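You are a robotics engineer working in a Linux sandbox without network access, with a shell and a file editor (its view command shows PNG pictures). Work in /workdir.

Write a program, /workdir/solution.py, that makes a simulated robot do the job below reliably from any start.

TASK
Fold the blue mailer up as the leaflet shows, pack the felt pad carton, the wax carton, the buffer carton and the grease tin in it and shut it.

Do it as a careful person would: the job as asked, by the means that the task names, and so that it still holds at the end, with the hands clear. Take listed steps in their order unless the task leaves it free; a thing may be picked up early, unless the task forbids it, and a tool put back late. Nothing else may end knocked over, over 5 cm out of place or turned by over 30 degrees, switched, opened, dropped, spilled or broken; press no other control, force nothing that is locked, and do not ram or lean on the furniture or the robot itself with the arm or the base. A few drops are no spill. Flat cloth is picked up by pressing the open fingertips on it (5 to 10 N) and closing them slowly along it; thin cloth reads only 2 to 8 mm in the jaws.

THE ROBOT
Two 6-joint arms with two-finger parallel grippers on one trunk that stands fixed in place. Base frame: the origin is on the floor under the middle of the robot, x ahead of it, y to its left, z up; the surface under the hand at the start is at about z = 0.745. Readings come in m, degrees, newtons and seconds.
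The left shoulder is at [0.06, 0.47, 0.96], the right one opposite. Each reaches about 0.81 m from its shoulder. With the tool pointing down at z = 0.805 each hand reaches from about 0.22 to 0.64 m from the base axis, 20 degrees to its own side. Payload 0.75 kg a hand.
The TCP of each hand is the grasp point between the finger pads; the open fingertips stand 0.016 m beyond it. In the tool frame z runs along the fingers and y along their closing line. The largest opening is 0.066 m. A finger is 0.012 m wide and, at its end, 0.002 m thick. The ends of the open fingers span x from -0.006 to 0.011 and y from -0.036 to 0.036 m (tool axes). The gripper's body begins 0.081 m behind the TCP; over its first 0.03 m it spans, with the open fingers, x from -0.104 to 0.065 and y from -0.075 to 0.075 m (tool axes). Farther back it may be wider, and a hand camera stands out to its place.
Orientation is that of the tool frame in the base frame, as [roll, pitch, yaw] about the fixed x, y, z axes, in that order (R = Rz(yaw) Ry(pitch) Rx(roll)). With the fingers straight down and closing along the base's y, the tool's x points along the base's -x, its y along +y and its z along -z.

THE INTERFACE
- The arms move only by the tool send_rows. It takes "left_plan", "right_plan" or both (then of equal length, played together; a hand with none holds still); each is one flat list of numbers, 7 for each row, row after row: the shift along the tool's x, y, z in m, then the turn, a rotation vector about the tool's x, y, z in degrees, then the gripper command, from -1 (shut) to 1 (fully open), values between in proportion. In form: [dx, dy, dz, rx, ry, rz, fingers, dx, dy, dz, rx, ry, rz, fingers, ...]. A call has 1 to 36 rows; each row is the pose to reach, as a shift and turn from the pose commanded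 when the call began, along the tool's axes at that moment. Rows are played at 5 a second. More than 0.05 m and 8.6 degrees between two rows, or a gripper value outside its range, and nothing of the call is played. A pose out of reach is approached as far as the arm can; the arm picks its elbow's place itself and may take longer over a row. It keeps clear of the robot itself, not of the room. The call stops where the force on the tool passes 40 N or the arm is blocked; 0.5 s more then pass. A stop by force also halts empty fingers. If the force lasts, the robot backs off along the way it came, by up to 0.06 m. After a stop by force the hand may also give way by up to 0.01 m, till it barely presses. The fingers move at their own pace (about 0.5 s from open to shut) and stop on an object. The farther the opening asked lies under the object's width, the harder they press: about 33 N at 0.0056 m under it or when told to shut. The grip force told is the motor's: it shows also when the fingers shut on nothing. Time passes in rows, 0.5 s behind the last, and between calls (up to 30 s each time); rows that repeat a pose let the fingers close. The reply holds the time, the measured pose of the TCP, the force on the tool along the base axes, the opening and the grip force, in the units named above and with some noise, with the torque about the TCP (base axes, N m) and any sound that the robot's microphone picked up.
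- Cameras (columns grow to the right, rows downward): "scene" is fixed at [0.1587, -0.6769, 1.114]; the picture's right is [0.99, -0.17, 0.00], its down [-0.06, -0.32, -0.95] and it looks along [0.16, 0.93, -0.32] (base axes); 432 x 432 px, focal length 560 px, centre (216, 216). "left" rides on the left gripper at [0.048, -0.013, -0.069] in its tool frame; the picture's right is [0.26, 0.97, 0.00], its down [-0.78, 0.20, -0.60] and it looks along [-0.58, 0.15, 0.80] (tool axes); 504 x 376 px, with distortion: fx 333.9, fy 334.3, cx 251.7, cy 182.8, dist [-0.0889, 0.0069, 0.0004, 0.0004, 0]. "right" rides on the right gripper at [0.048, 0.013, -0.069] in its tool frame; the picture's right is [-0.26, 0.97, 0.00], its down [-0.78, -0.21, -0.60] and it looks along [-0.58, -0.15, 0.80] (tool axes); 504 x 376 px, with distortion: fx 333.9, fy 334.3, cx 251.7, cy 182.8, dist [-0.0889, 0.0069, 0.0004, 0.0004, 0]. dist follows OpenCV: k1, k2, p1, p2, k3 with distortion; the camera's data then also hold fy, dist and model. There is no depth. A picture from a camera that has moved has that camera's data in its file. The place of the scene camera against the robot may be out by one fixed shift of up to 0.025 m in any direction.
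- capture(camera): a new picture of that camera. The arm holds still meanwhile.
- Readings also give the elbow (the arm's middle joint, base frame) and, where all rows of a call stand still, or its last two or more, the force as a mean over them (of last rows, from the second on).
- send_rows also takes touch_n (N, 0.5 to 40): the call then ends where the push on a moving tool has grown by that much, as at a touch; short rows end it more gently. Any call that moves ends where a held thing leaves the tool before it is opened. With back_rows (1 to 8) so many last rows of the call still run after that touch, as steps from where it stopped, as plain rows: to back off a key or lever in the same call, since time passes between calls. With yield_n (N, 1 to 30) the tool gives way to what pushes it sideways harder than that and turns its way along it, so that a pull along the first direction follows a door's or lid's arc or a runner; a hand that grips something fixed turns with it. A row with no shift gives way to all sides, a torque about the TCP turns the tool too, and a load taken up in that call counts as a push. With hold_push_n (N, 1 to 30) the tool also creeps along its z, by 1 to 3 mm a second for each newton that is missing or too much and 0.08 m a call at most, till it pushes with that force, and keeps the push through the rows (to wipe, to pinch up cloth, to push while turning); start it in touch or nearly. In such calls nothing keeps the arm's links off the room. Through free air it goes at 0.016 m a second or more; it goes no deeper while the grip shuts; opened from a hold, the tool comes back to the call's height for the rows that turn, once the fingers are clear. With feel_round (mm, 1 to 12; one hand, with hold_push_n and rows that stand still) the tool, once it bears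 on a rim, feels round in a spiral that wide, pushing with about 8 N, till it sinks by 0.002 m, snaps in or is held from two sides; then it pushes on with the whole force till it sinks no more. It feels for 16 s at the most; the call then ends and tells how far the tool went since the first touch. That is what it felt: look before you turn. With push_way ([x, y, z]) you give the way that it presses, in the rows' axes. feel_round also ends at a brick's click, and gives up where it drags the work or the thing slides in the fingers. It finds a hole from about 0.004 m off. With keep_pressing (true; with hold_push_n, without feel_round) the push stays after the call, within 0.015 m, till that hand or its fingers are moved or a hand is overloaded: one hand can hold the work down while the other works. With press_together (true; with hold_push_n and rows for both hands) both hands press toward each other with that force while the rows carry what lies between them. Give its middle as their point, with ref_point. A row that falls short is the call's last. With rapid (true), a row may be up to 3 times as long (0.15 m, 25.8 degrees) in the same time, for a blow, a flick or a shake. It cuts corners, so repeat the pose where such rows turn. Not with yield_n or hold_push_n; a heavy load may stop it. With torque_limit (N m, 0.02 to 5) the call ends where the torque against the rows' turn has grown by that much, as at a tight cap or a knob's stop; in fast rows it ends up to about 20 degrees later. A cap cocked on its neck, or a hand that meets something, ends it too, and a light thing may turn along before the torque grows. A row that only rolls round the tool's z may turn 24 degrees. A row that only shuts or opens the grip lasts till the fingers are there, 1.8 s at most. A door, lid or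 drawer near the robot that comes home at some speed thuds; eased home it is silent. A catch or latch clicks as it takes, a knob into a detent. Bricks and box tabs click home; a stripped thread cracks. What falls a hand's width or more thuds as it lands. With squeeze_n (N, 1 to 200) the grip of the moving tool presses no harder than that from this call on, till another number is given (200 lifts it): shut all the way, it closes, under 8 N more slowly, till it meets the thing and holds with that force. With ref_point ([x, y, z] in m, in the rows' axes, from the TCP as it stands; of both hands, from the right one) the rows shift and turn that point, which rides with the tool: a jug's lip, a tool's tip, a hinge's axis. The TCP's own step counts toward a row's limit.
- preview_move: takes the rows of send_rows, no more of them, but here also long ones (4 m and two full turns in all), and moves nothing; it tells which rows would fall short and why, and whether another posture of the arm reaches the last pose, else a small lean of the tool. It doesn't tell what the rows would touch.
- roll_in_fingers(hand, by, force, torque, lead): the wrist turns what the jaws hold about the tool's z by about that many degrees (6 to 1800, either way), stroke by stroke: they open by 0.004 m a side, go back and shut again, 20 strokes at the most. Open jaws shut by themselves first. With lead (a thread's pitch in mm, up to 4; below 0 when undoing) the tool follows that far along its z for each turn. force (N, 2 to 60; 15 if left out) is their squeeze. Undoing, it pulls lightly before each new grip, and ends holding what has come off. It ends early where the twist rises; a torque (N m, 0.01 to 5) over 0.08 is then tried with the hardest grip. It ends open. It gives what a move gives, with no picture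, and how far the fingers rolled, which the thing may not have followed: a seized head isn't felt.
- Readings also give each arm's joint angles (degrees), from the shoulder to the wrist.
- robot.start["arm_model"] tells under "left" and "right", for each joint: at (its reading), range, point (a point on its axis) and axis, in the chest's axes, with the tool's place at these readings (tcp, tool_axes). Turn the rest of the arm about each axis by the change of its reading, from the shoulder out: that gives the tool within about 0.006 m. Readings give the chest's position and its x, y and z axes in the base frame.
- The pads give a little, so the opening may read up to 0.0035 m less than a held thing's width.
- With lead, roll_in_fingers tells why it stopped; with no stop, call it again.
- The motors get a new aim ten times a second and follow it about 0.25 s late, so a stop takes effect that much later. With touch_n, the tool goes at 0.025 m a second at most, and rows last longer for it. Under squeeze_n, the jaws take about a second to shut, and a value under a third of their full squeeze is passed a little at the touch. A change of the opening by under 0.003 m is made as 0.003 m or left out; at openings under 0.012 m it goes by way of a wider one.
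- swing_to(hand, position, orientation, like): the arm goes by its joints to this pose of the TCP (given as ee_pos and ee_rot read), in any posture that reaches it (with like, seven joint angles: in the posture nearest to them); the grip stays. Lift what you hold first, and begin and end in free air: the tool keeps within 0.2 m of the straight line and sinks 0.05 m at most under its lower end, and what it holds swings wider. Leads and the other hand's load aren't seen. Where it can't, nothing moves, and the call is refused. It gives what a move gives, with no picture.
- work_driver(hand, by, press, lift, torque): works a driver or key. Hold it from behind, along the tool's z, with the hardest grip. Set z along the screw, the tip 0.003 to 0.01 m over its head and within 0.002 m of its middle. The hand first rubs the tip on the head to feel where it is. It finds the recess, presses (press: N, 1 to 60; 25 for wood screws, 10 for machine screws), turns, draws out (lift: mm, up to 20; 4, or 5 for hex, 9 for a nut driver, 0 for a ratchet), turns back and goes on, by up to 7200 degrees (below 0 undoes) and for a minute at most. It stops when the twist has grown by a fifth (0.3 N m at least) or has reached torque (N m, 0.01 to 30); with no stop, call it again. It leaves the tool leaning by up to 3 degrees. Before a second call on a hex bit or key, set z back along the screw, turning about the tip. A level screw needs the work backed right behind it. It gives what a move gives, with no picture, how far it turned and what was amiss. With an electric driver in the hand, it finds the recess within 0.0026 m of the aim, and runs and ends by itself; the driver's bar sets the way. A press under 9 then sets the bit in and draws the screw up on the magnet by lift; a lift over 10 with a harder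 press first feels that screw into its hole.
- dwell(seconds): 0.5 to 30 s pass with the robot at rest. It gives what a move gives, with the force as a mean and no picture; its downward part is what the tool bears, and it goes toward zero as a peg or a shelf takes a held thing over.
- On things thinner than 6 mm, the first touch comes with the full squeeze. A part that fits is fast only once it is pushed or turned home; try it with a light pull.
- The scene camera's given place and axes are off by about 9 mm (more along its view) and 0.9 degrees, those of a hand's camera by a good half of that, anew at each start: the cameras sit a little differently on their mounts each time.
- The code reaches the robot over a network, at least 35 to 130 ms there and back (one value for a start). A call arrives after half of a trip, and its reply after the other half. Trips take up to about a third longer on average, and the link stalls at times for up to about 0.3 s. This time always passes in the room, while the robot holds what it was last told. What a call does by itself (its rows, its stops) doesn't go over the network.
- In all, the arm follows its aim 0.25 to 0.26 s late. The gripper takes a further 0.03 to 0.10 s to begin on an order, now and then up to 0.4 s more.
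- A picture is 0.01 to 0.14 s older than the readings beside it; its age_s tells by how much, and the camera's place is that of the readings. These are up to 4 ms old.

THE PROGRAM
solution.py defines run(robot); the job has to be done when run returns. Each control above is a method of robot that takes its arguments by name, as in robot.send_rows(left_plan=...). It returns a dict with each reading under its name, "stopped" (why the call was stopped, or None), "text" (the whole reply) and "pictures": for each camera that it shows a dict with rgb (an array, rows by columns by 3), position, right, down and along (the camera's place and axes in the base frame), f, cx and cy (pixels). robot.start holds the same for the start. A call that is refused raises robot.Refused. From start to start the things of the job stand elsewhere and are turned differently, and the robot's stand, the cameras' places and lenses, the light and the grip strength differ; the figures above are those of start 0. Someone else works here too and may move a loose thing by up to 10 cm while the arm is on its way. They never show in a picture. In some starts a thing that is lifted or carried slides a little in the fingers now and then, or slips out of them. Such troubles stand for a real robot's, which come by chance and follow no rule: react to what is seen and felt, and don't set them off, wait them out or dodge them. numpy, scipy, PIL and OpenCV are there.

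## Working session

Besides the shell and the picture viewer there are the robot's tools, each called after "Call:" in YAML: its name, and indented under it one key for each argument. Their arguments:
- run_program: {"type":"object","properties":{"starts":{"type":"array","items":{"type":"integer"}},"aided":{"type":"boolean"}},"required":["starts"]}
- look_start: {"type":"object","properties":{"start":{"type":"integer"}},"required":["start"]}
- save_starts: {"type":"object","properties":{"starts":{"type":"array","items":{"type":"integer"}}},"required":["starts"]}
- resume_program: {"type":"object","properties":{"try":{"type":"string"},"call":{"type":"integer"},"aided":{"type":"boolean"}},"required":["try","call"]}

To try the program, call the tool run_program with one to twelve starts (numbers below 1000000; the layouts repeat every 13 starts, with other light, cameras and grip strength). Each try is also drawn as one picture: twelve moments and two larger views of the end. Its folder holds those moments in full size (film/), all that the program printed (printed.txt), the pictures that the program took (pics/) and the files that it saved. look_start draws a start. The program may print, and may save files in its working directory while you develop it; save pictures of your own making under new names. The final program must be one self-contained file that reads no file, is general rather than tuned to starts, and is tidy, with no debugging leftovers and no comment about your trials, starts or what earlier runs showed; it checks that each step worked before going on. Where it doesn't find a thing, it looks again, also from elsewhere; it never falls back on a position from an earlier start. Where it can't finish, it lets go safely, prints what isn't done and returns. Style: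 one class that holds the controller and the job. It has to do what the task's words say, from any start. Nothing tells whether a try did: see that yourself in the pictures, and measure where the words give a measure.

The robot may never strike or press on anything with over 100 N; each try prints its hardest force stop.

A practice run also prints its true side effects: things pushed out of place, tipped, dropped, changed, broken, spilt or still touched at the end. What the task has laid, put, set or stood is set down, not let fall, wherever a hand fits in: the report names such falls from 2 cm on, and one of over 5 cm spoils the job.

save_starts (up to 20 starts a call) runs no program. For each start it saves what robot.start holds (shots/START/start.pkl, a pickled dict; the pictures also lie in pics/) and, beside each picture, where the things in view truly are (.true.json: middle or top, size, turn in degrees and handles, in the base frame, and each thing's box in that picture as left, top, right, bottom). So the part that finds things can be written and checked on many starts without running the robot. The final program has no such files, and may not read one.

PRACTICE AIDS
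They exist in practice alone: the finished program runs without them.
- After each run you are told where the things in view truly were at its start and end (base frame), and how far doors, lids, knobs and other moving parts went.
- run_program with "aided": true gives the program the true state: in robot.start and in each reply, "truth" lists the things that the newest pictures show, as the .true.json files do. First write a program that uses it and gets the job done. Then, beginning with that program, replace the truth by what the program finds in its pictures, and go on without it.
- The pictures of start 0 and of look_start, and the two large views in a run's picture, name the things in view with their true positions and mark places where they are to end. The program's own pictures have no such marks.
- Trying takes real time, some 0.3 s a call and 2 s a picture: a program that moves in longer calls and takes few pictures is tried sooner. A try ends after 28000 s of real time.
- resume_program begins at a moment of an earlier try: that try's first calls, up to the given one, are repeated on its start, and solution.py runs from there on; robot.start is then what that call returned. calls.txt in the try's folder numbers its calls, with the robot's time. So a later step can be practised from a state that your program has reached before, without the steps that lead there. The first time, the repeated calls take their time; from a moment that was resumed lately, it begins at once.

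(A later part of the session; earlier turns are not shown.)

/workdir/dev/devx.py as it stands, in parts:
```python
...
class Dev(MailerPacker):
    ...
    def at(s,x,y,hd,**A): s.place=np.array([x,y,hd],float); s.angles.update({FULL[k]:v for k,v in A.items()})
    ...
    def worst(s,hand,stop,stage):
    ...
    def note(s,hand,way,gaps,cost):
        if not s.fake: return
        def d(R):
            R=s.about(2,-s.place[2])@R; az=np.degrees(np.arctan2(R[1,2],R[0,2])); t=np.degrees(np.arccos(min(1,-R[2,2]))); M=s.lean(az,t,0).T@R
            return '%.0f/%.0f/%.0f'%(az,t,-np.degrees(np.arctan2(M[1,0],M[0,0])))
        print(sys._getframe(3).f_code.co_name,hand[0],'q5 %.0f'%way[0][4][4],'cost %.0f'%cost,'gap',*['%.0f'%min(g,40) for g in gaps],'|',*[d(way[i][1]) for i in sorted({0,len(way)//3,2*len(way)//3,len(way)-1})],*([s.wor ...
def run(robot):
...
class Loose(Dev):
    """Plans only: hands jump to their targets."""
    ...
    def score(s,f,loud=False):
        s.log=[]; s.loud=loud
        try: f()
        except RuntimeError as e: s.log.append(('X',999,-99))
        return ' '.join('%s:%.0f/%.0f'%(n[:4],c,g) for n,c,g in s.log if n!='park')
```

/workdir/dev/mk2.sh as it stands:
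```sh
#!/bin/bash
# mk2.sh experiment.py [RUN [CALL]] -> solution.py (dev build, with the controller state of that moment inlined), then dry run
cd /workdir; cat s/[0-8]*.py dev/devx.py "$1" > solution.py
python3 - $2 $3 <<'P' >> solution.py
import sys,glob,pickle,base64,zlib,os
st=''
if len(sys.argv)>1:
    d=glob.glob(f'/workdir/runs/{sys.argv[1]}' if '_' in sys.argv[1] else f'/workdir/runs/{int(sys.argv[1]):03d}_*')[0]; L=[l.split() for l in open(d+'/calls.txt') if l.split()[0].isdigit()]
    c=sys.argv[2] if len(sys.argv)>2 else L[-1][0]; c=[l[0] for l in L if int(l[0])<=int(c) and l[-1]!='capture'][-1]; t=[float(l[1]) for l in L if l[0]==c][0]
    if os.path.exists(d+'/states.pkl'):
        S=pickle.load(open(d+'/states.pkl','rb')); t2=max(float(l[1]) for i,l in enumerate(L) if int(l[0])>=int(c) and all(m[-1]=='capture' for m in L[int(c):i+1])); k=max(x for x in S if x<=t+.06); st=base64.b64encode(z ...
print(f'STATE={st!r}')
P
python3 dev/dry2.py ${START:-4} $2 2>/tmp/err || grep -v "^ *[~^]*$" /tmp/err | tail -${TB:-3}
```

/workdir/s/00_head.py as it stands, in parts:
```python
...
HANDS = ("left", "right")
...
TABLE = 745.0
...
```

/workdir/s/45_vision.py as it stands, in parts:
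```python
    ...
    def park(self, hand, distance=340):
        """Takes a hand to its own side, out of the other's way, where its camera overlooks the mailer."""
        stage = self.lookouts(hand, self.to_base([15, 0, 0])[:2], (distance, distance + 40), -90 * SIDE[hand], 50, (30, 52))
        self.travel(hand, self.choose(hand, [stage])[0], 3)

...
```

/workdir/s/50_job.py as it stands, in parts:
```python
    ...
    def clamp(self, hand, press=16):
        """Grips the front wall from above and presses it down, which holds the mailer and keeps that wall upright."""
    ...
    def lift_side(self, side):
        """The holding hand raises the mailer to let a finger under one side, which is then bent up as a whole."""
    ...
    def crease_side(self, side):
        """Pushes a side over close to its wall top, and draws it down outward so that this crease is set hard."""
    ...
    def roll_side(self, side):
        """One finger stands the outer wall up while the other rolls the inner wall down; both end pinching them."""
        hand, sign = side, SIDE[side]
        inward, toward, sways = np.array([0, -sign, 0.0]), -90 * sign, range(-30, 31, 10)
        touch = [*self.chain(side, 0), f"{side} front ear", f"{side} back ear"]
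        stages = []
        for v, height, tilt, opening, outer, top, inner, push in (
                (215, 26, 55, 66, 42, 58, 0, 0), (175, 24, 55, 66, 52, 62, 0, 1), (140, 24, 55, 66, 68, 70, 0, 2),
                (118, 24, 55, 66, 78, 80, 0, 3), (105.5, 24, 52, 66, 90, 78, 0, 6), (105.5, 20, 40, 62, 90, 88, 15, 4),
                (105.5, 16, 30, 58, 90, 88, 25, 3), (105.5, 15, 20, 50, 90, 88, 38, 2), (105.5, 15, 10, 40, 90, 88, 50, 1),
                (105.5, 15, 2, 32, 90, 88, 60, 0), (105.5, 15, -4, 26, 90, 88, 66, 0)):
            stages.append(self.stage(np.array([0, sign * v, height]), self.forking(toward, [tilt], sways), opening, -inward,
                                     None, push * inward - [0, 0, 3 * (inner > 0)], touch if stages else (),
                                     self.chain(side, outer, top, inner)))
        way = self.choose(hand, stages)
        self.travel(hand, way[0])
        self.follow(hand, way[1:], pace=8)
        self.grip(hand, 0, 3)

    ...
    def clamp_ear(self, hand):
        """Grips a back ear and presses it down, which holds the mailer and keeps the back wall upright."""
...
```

```bash
cd /workdir
cat dev/e45.py; cat > dev/e49.py <<'E'
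def exp(s): pass
def run(robot):
    s=Loose(robot); s.log=[]; s.loud=False
    q0={h:s.joints[h].copy() for h in HANDS}
    import itertools
    for x,y,hd in itertools.product((400,440,480),(150,190),(-35,-20,-5,10)):
        s.at(x,y,hd,fw=85,bw=82,lfe=80,rfe=80,lbe=80,rbe=80,row=0,rwt=0,riw=0); s.joints.update({h:q.copy() for h,q in q0.items()})
        def f():
            s.park('right'); s.clamp('left'); s.lift_side('right'); s.crease_side('right'); s.roll_side('right'); s.clamp_ear('left')
        print(x,y,hd,s.score(f),flush=True)
E
time START=4 dev/mk2.sh dev/e49.py
```

```text
def exp(s):
    s=Loose(s.robot); s.fake=True
    def reset(x,y,h,**A):
        s.angles=dict.fromkeys(PANELS,0.0); s.at(x,y,h,**A); s.opening={k:66 for k in HANDS}; return s.score(lambda:(s.park('left'),s.park('right')))
    s.settle=lambda h:None; s.touch_table=lambda h,w,f:(s.follow(h,w[2:3]),0)[1]
    for x in (280,330,380):
      for y in (180,220):
        for h in (-10,5,22):
            print(x,y,h,reset(x,y,h),s.score(lambda:(s.pin_base('right','back'),s.pry_ear('left','back',6),s.lift_wall('left','back',120),s.set_wall('left','back'))))
    for x in (390,420):
      for y in (180,220):
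        for h in (-15,0,20):
            print(x,y,h,reset(x,y,h,bw=78),s.score(lambda:(s.pin_base('right','front'),s.pry_ear('left','front',6),s.lift_wall('left','front',110),s.set_wall('left','front'))))
400 150 -35 clam:1/15 lift:18/14 crea:85/2 X:999/-99
400 150 -20 clam:2/33 lift:9/19 crea:13/20 X:999/-99
400 150 -5 clam:2/41 lift:8/21 crea:9/20 X:999/-99
400 150 10 clam:2/41 lift:6/40 crea:10/27 roll:131/1 clam:2/19
400 190 -35 clam:1/15 lift:18/14 crea:58/2 X:999/-99
400 190 -20 clam:2/33 lift:9/19 crea:17/20 X:999/-99
400 190 -5 clam:2/41 lift:8/19 crea:11/20 X:999/-99
400 190 10 clam:3/41 lift:7/40 crea:10/27 X:999/-99
440 150 -35 clam:1/25 lift:13/21 crea:35/12 X:999/-99
440 150 -20 clam:1/33 lift:9/19 crea:13/20 X:999/-99
440 150 -5 clam:2/41 lift:8/30 crea:10/20 X:999/-99
440 150 10 clam:2/41 lift:6/40 crea:10/30 X:999/-99
440 190 -35 clam:1/25 lift:12/21 crea:31/21 X:999/-99
440 190 -20 clam:1/33 lift:9/19 crea:16/20 X:999/-99
440 190 -5 clam:2/41 lift:8/30 crea:12/20 X:999/-99
440 190 10 clam:2/41 lift:8/40 crea:11/30 X:999/-99
480 150 -35 clam:1/33 lift:12/21 crea:17/20 X:999/-99
480 150 -20 clam:1/33 lift:9/19 crea:13/20 X:999/-99
480 150 -5 clam:1/33 lift:8/30 crea:11/27 X:999/-99
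480 150 10 clam:2/41 lift:7/40 crea:10/30 X:999/-99
480 190 -35 clam:1/33 lift:11/21 crea:18/20 X:999/-99
480 190 -20 clam:1/33 lift:10/19 crea:16/20 X:999/-99
480 190 -5 clam:2/33 lift:9/40 crea:12/27 X:999/-99
480 190 10 clam:2/41 lift:8/45 crea:13/29 X:999/-99
dry ok: robot 0 s, cpu 7.4 s, max rotvec step 0.0
real	0m8.647s
user	0m9.677s
sys	0m0.425s
```

```bash
cd /workdir; python3 - <<'P'
p='/workdir/s/50_job.py'; t=open(p).read()
t=t.replace("(215, 26, 55, 66, 42, 58, 0, 0), (175, 24, 55, 66, 52, 62, 0, 1)","(210, 45, 55, 66, 42, 58, 0, 0), (175, 34, 55, 66, 52, 62, 0, 1)")
open(p,'w').write(t)
P
cat > dev/e49.py <<'E'
def exp(s): pass
def run(robot):
    s=Loose(robot); s.log=[]; s.loud=False
    q0={h:s.joints[h].copy() for h in HANDS}
    import itertools
    s.obstacles={'goods':np.array([(x,y,TABLE+27) for x in range(250,600,12) for y in range(-300,-79,12)]),'board':np.array([(x,y,TABLE+9) for x in range(250,600,12) for y in (-72,-60)])}
    for x,y,hd in itertools.product((340,370,400),(110,130,150),(-10,5,20,35)):
        s.at(x,y,hd,fw=85,bw=82,lfe=80,rfe=80,lbe=80,rbe=80,row=40,rwt=0,riw=0); s.joints.update({h:q.copy() for h,q in q0.items()})
        def f():
            s.park('right'); s.clamp('left'); s.crease_side('right'); s.roll_side('right'); s.clamp_ear('left')
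        print(x,y,hd,s.score(f),flush=True)
E
time START=4 dev/mk2.sh dev/e49.py
```

```text
340 110 -10 clam:2/41 crea:17/8 roll:160/6 clam:3/17
340 110 5 clam:2/32 crea:15/10 roll:206/-10 clam:2/19
340 110 20 clam:2/21 crea:15/10 roll:119/-2 clam:2/17
340 110 35 clam:2/19 crea:10/11 roll:80/6 clam:2/17
340 130 -10 clam:2/41 crea:12/11 roll:150/6 clam:3/18
340 130 5 clam:3/32 crea:12/10 roll:185/-10 clam:2/19
340 130 20 clam:3/21 crea:12/12 roll:109/-0 clam:2/17
340 130 35 clam:2/19 crea:10/10 roll:83/-0 clam:2/17
340 150 -10 clam:3/41 crea:15/10 roll:154/6 clam:4/19
340 150 5 clam:3/32 crea:12/10 roll:172/-10 clam:3/19
340 150 20 clam:3/34 crea:13/9 roll:103/-0 clam:2/17
340 150 35 clam:3/25 crea:9/15 roll:84/-0 clam:2/17
370 110 -10 clam:2/41 crea:16/9 roll:179/6 clam:2/16
370 110 5 clam:2/41 crea:15/9 roll:175/-10 clam:2/19
370 110 20 clam:2/37 crea:14/10 roll:101/-0 clam:1/24
370 110 35 clam:2/33 crea:9/11 roll:80/6 clam:2/18
370 130 -10 clam:2/41 crea:12/11 roll:174/5 clam:3/16
370 130 5 clam:2/41 crea:13/11 roll:165/-10 clam:2/19
370 130 20 clam:2/37 crea:12/12 roll:98/-0 clam:2/24
370 130 35 clam:2/33 crea:10/11 roll:80/6 clam:2/18
370 150 -10 clam:2/41 crea:15/10 X:999/-99
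370 150 5 clam:3/41 crea:13/11 roll:162/-10 clam:3/17
370 150 20 clam:3/37 crea:12/10 roll:97/-0 clam:2/24
370 150 35 clam:2/34 crea:9/13 roll:104/1 clam:2/18
400 110 -10 clam:2/41 crea:16/8 roll:197/2 clam:2/16
400 110 5 clam:2/41 crea:15/10 roll:156/-10 clam:2/19
400 110 20 clam:2/37 crea:13/10 roll:95/-0 clam:1/26
400 110 35 clam:2/33 crea:9/11 roll:92/6 clam:1/26
400 130 -10 clam:2/41 crea:12/11 roll:211/1 clam:2/16
400 130 5 clam:2/41 crea:14/11 roll:153/-10 clam:2/19
400 130 20 clam:2/37 crea:11/12 roll:95/-0 clam:1/26
400 130 35 clam:2/33 crea:13/11 roll:93/6 clam:1/26
400 150 -10 clam:2/41 crea:15/10 X:999/-99
400 150 5 clam:2/41 crea:13/10 roll:159/1 clam:2/16
400 150 20 clam:2/37 crea:12/10 roll:112/1 clam:2/26
400 150 35 clam:2/33 crea:12/14 roll:144/1 clam:1/26
dry ok: robot 0 s, cpu 13.8 s, max rotvec step 0.0
real	0m14.412s
user	0m22.695s
sys	0m0.433s
```

```bash
cd /workdir; cat > dev/e49.py <<'E'
def exp(s): pass
def run(robot):
    s=Loose(robot); s.log=[]; s.loud=False; s.fake=True
    q0={h:s.joints[h].copy() for h in HANDS}
    s.obstacles={'goods':np.array([(x,y,TABLE+27) for x in range(250,600,12) for y in range(-300,-79,12)]),'board':np.array([(x,y,TABLE+9) for x in range(250,600,12) for y in (-72,-60)])}
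    ch=s.choose
    def choose(h,st,*a,**k):
        w=ch(h,st,*a,**k)
        if len(st)==11:
            for x,g in zip(w,st): print('   ',x[4].round(),s.worst(h,x,g))
        return w
    s.choose=choose
    for x,y,hd in ((380,125,30),(380,125,20),(445,65,-20)):
        s.at(x,y,hd,fw=85,bw=82,lfe=80,rfe=80,lbe=80,rbe=80,row=40,rwt=0,riw=0); s.joints.update({h:q.copy() for h,q in q0.items()})
        def f():
            s.park('right'); s.clamp('left'); s.crease_side('right'); s.roll_side('right'); s.clamp_ear('left')
        print(x,y,hd,s.score(f,True),flush=True)
E
sed -i 's/sys._getframe(3).f_code.co_name,hand\[0\]/sys._getframe(3).f_code.co_name[:9],hand[0]/' dev/devx.py; START=4 dev/mk2.sh dev/e49.py
```

```text
choose r q5 63 cost 1 gap 22 | 78/32/102
choose l q5 30 cost 2 gap 40 33 | -90/20/180 -90/20/180
choose r q5 54 cost 11 gap 10 11 24 40 40 37 36 39 38 37 30 32 28 22 21 22 16 | 71/31/107 76/46/100 76/46/100 76/46/100 goods:f 11 goods:b[  59 -108  -47] 34
choose r q5 65 cost 80 gap 23 17 11 9 17 14 10 9 10 9 6 | 78/56/97 78/56/97 43/28/133 -11/20/-168 fw:b[ 41  35 -57] 7 row:b[ 44 -15 -54] 10
    [ 29.  54.  65.  63.  65. -27.] goods:f 24 riw:f 26
    [ 33.  55.  65.  65.  62. -26.] goods:f 18 goods:b[ 43 -92 -62] 19
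    [ 36.  57.  63.  66.  59. -25.] goods:b[ 24 -86 -68] 13 goods:f 16
    [ 39.  58.  62.  66.  58. -23.] goods:b[ 38 -85 -70] 11 goods:f 23
    [ 41.  58.  61.  62.  55. -20.] goods:b[ 48 -94 -74] 19 rw:b[-98  37 -77] 19
    [ 46.  51.  72.  55.  36. -17.] rw:b[-122   25  -81] 15 goods:b[ 58 -95 -71] 25
    [49. 51. 68. 35. 35. -0.] rw:b[-123    2  -87] 11 row:b[ 47  -3 -46] 18
    [52. 53. 64. 16. 38. 15.] rw:b[-122  -21  -86] 10 row:b[ 45  -6 -50] 14
    [55. 55. 59.  0. 44. 27.] row:b[ 44 -10 -53] 11 rw:b[-124   15  -86] 12
    [57. 58. 53. -9. 51. 32.] row:b[ 44 -13 -54] 10 fw:b[ 42 -10 -53] 11
    [ 59.  60.  48. -15.  57.  35.] fw:b[ 41  35 -57] 7 row:b[ 44 -15 -54] 10
choose l q5 59 cost 1 gap 27 26 | 10/30/-0 10/30/-0
380 125 30 choo:1/22 choo:2/33 choo:11/10 choo:80/6 choo:1/26
choose r q5 63 cost 1 gap 23 | 88/32/102
choose l q5 32 cost 2 gap 40 37 | -90/20/180 -90/20/180
choose r q5 60 cost 12 gap 11 11 25 35 40 37 36 39 38 37 30 31 26 20 11 21 13 | 94/38/103 76/46/100 76/46/100 76/46/100
choose r q5 64 cost 97 gap 20 17 12 12 14 14 10 9 10 9 -0 | 90/55/90 90/55/90 43/28/133 -11/20/-168 left:b[  20   40 -184] 5 fw:b[ 41  35 -57] 7
    [ 29.  49.  75.  64.  64. -26.] goods:f 21 riw:f 26
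    [ 33.  52.  73.  65.  62. -24.] goods:f 18 goods:b[ 36 -97 -61] 22
    [ 37.  54.  69.  66.  59. -22.] goods:b[ 23 -89 -68] 14 goods:f 14
    [ 39.  56.  66.  66.  58. -19.] goods:b[ 15 -89 -67] 14 goods:f 23
    [ 43.  50.  77.  72.  43. -24.] goods:b[ 46 -91 -70] 16 rw:b[-98  37 -77] 19
    [ 49.  46.  82.  61.  25. -14.] rw:b[-122   25  -81] 15 goods:b[ 45 -98 -68] 23
    [52. 47. 77. 30. 26. 13.] rw:b[-123    2  -87] 11 row:b[ 47  -3 -46] 18
    [55. 49. 71.  7. 32. 33.] rw:b[-122  -21  -86] 10 row:b[ 45  -6 -50] 14
    [57. 52. 64. -7. 42. 43.] row:b[ 44 -10 -53] 11 rw:b[-124   15  -86] 12
    [ 59.  56.  57. -14.  51.  47.] row:b[ 44 -13 -54] 10 fw:b[ 42 -10 -53] 11
    [ 61.  59.  51. -19.  59.  48.] left:b[  20   40 -184] 5 fw:b[ 41  35 -57] 7
choose l q5 52 cost 2 gap 27 26 | 10/30/-0 10/30/-0
380 125 20 choo:1/23 choo:2/37 choo:12/11 choo:97/-0 choo:2/26
choose r q5 66 cost 0 gap 28 | 110/20/120
choose l q5 57 cost 1 gap 40 33 | -90/20/0 -90/20/0
choose r q5 -32 cost 28 gap 9 12 26 36 34 27 25 23 22 21 20 21 22 11 3 11 11 | 110/37/-90 104/46/-100 104/46/-100 104/46/-100 goods:f 4 goods:b[ 14  91 -65] 16
choose r q5 40 cost 179 gap 16 7 0 2 5 13 17 10 17 15 13 | 55/60/-71 55/60/-71 31/36/-36 -11/20/12 goods:f 2 goods:b[-36  73 -77] 4
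    [  57.   26.  132. -150.   40.   58.] goods:b[-46  87 -63] 18 goods:f 18
    [  58.   31.  124. -146.   38.   55.] goods:f 8 goods:b[-36  83 -73] 8
    [  59.   36.  115. -142.   36.   51.] goods:f 2 goods:b[-36  73 -77] 4
    [  60.   38.  110. -138.   33.   47.] goods:b[-27  77 -78] 3 goods:f 6
    [  60.   39.  106. -129.   29.   37.] goods:b[-31  81 -79] 6 goods:f 13
    [ 61.  40.  98. -93.  24.  -4.] goods:b[-35  89 -72] 14 goods:f 22
    [ 61.  43.  90. -64.  29. -37.] fw:f 19 goods:b[-39  94 -65] 19
    [ 62.  46.  82. -47.  38. -59.] fw:f 12 board:f 23
    [ 59.  49.  71. -24.  49. -85.] fw:f 18 board:f 24
    [ 59.  54.  61. -22.  61. -90.] fw:f 17 board:f 23
    [ 60.  58.  53. -22.  71. -94.] fw:f 15 left:b[  18  -90 -124] 15
choose l q5 26 cost 1 gap 40 25 | -41/36/36 -41/36/36
445 65 -20 choo:0/28 choo:1/33 choo:28/3 choo:179/0 choo:1/25
dry ok: robot 0 s, cpu 1.6 s, max rotvec step 0.0
```

```bash
cd /workdir; ls runs/087_start6/pics | tr '\n' ' ' | cut -c1-900; echo; ls runs/087_start12/pics | tr '\n' ' ' | cut -c1-900; python3 - <<'P'
import glob,cv2,numpy as np
fs=[f for r in ('087_start6','087_start12') for f in sorted(glob.glob(f'/workdir/runs/{r}/pics/*right.png'))[5:9]]
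print(fs)
im=[cv2.resize(cv2.imread(f),None,fx=.7,fy=.7) for f in fs]
cv2.imwrite('/tmp/a.png',np.vstack([np.hstack(im[:4]),np.hstack(im[4:8])]))
P
```

```text
000_left.json 000_left.png 000_right.json 000_right.png 000_scene.json 000_scene.png 001_left.json 001_left.png 002_scene.json 002_scene.png 003_scene.json 003_scene.png 008_left.json 008_left.png 011_left.json 011_left.png 019_left.json 019_left.png 023_left.json 023_left.png 027_right.json 027_right.png 031_right.json 031_right.png 038_right.json 038_right.png 041_right.json 041_right.png 043_scene.json 043_scene.png 047_right.json 047_right.png 050_right.json 050_right.png 062_right.json 062_right.png 066_right.json 066_right.png 069_right.json 069_right.png 079_right.json 079_right.png 083_right.json 083_right.png 086_right.json 086_right.png 096_right.json 096_right.png 099_right.json 099_right.png 102_right.json 102_right.png 106_right.json 106_right.png 109_right.json 109_right.png 112_right.json 112_right.png 116_right.json 116_right.png 119_right.json 119_right.png 120_scene.jso

000_left.json 000_left.png 000_right.json 000_right.png 000_scene.json 000_scene.png 001_left.json 001_left.png 002_scene.json 002_scene.png 003_scene.json 003_scene.png 008_left.json 008_left.png 018_left.json 018_left.png 022_left.json 022_left.png 025_left.json 025_left.png 030_right.json 030_right.png 033_right.json 033_right.png 038_right.json 038_right.png 041_right.json 041_right.png 043_scene.json 043_scene.png 047_right.json 047_right.png 050_right.json 050_right.png 062_right.json 062_right.png 066_scene.json 066_scene.png 067_left.json 067_left.png 068_right.json 068_right.png 079_scene.json 079_scene.png 080_left.json 080_left.png 081_right.json 081_right.png 085_scene.json 085_scene.png 086_left.json 086_left.png 087_right.json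 087_right.png 096_scene.json 096_scene.png 097_left.json 097_left.png 098_right.json 098_right.png 107_scene.json 107_scene.png 108_left.json 108_lef
['/workdir/runs/087_start6/pics/047_right.png', '/workdir/runs/087_start6/pics/050_right.png', '/workdir/runs/087_start6/pics/062_right.png', '/workdir/runs/087_start6/pics/066_right.png', '/workdir/runs/087_start12/pics/047_right.png', '/workdir/runs/087_start12/pics/050_right.png', '/workdir/runs/087_start12/pics/062_right.png', '/workdir/runs/087_start12/pics/068_right.png']
```

View /tmp/a.png

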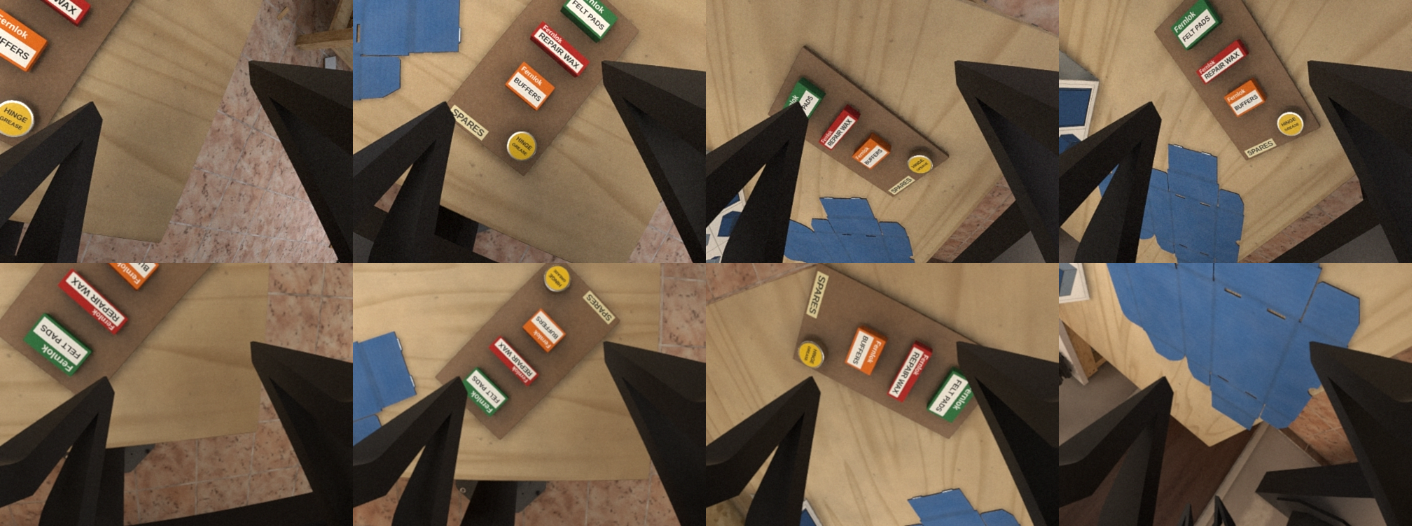

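```bash
cd /workdir; grep -h "push_panel\|fold_ear" dev/e[2-4]*.py | cut -c1-330; ls dev/*.py | tr '\n' ' '; grep -l "pack\|GOODS" dev/*.py; cat dev/e41.py 2>/dev/null | cut -c1-260 | head -30
```

```text
            s.fold_ear(side,side,end); s.sync(); s.show(side,end)
    s.trace=1; s.fold_ear('right','right','back'); s.cap('scene')
    s.push_panel(h,'front wall',(-115,-65),55,90,s.leaning(30,90,(10,61)),2); s.show(h,'fw'); s.sync()
    s.push_panel(h,'back wall',(190,-130),52,92,s.leaning(90,90,(10,61)),1,'right wing'); s.show(h,'bw'); s.sync(); s.angles.update({'front wall':83,'back wall':83} if s.fake else {})
dev/base.py dev/cam.py dev/ctl.py dev/devx.py dev/dry.py dev/dry2.py dev/e1.py dev/e10.py dev/e11.py dev/e12.py dev/e13.py dev/e14.py dev/e15.py dev/e16.py dev/e17.py dev/e18.py dev/e19.py dev/e2.py dev/e20.py dev/e21.py dev/e22.py dev/e23.py dev/e24.py dev/e25.py dev/e26.py dev/e27.py dev/e28.py dev/e29.py dev/e3.py dev/e30.py dev/e31.py dev/e32.py dev/e33.py dev/e34.py dev/e35.py dev/e36.py dev/e37.py dev/e38.py dev/e39.py dev/e4.py dev/e40.py dev/e41.py dev/e42.py dev/e43.py dev/e44.py dev/e45.py dev/e46.py dev/e47.py dev/e48.py dev/e49.py dev/e5.py dev/e6.py dev/e7.py dev/e8.py dev/e9.py dev/errfit.py dev/g1.py dev/geo.py dev/kin.py dev/lay.py dev/obs.py dev/old_job_66.py dev/old_job_74.py dev/old_job_T.py dev/old_job_fork.py dev/old_job_splint.py dev/outline.py dev/outline2.py dev/sheet.py dev/srch.py dev/sysid.py dev/true4.py dev/vis.py def exp(s):
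    s.trace=1; s.shut_lid('right'); s.cap('scene')
    for h in HANDS: s.release(h)
    s.cap('scene'); print(s.ang())
```

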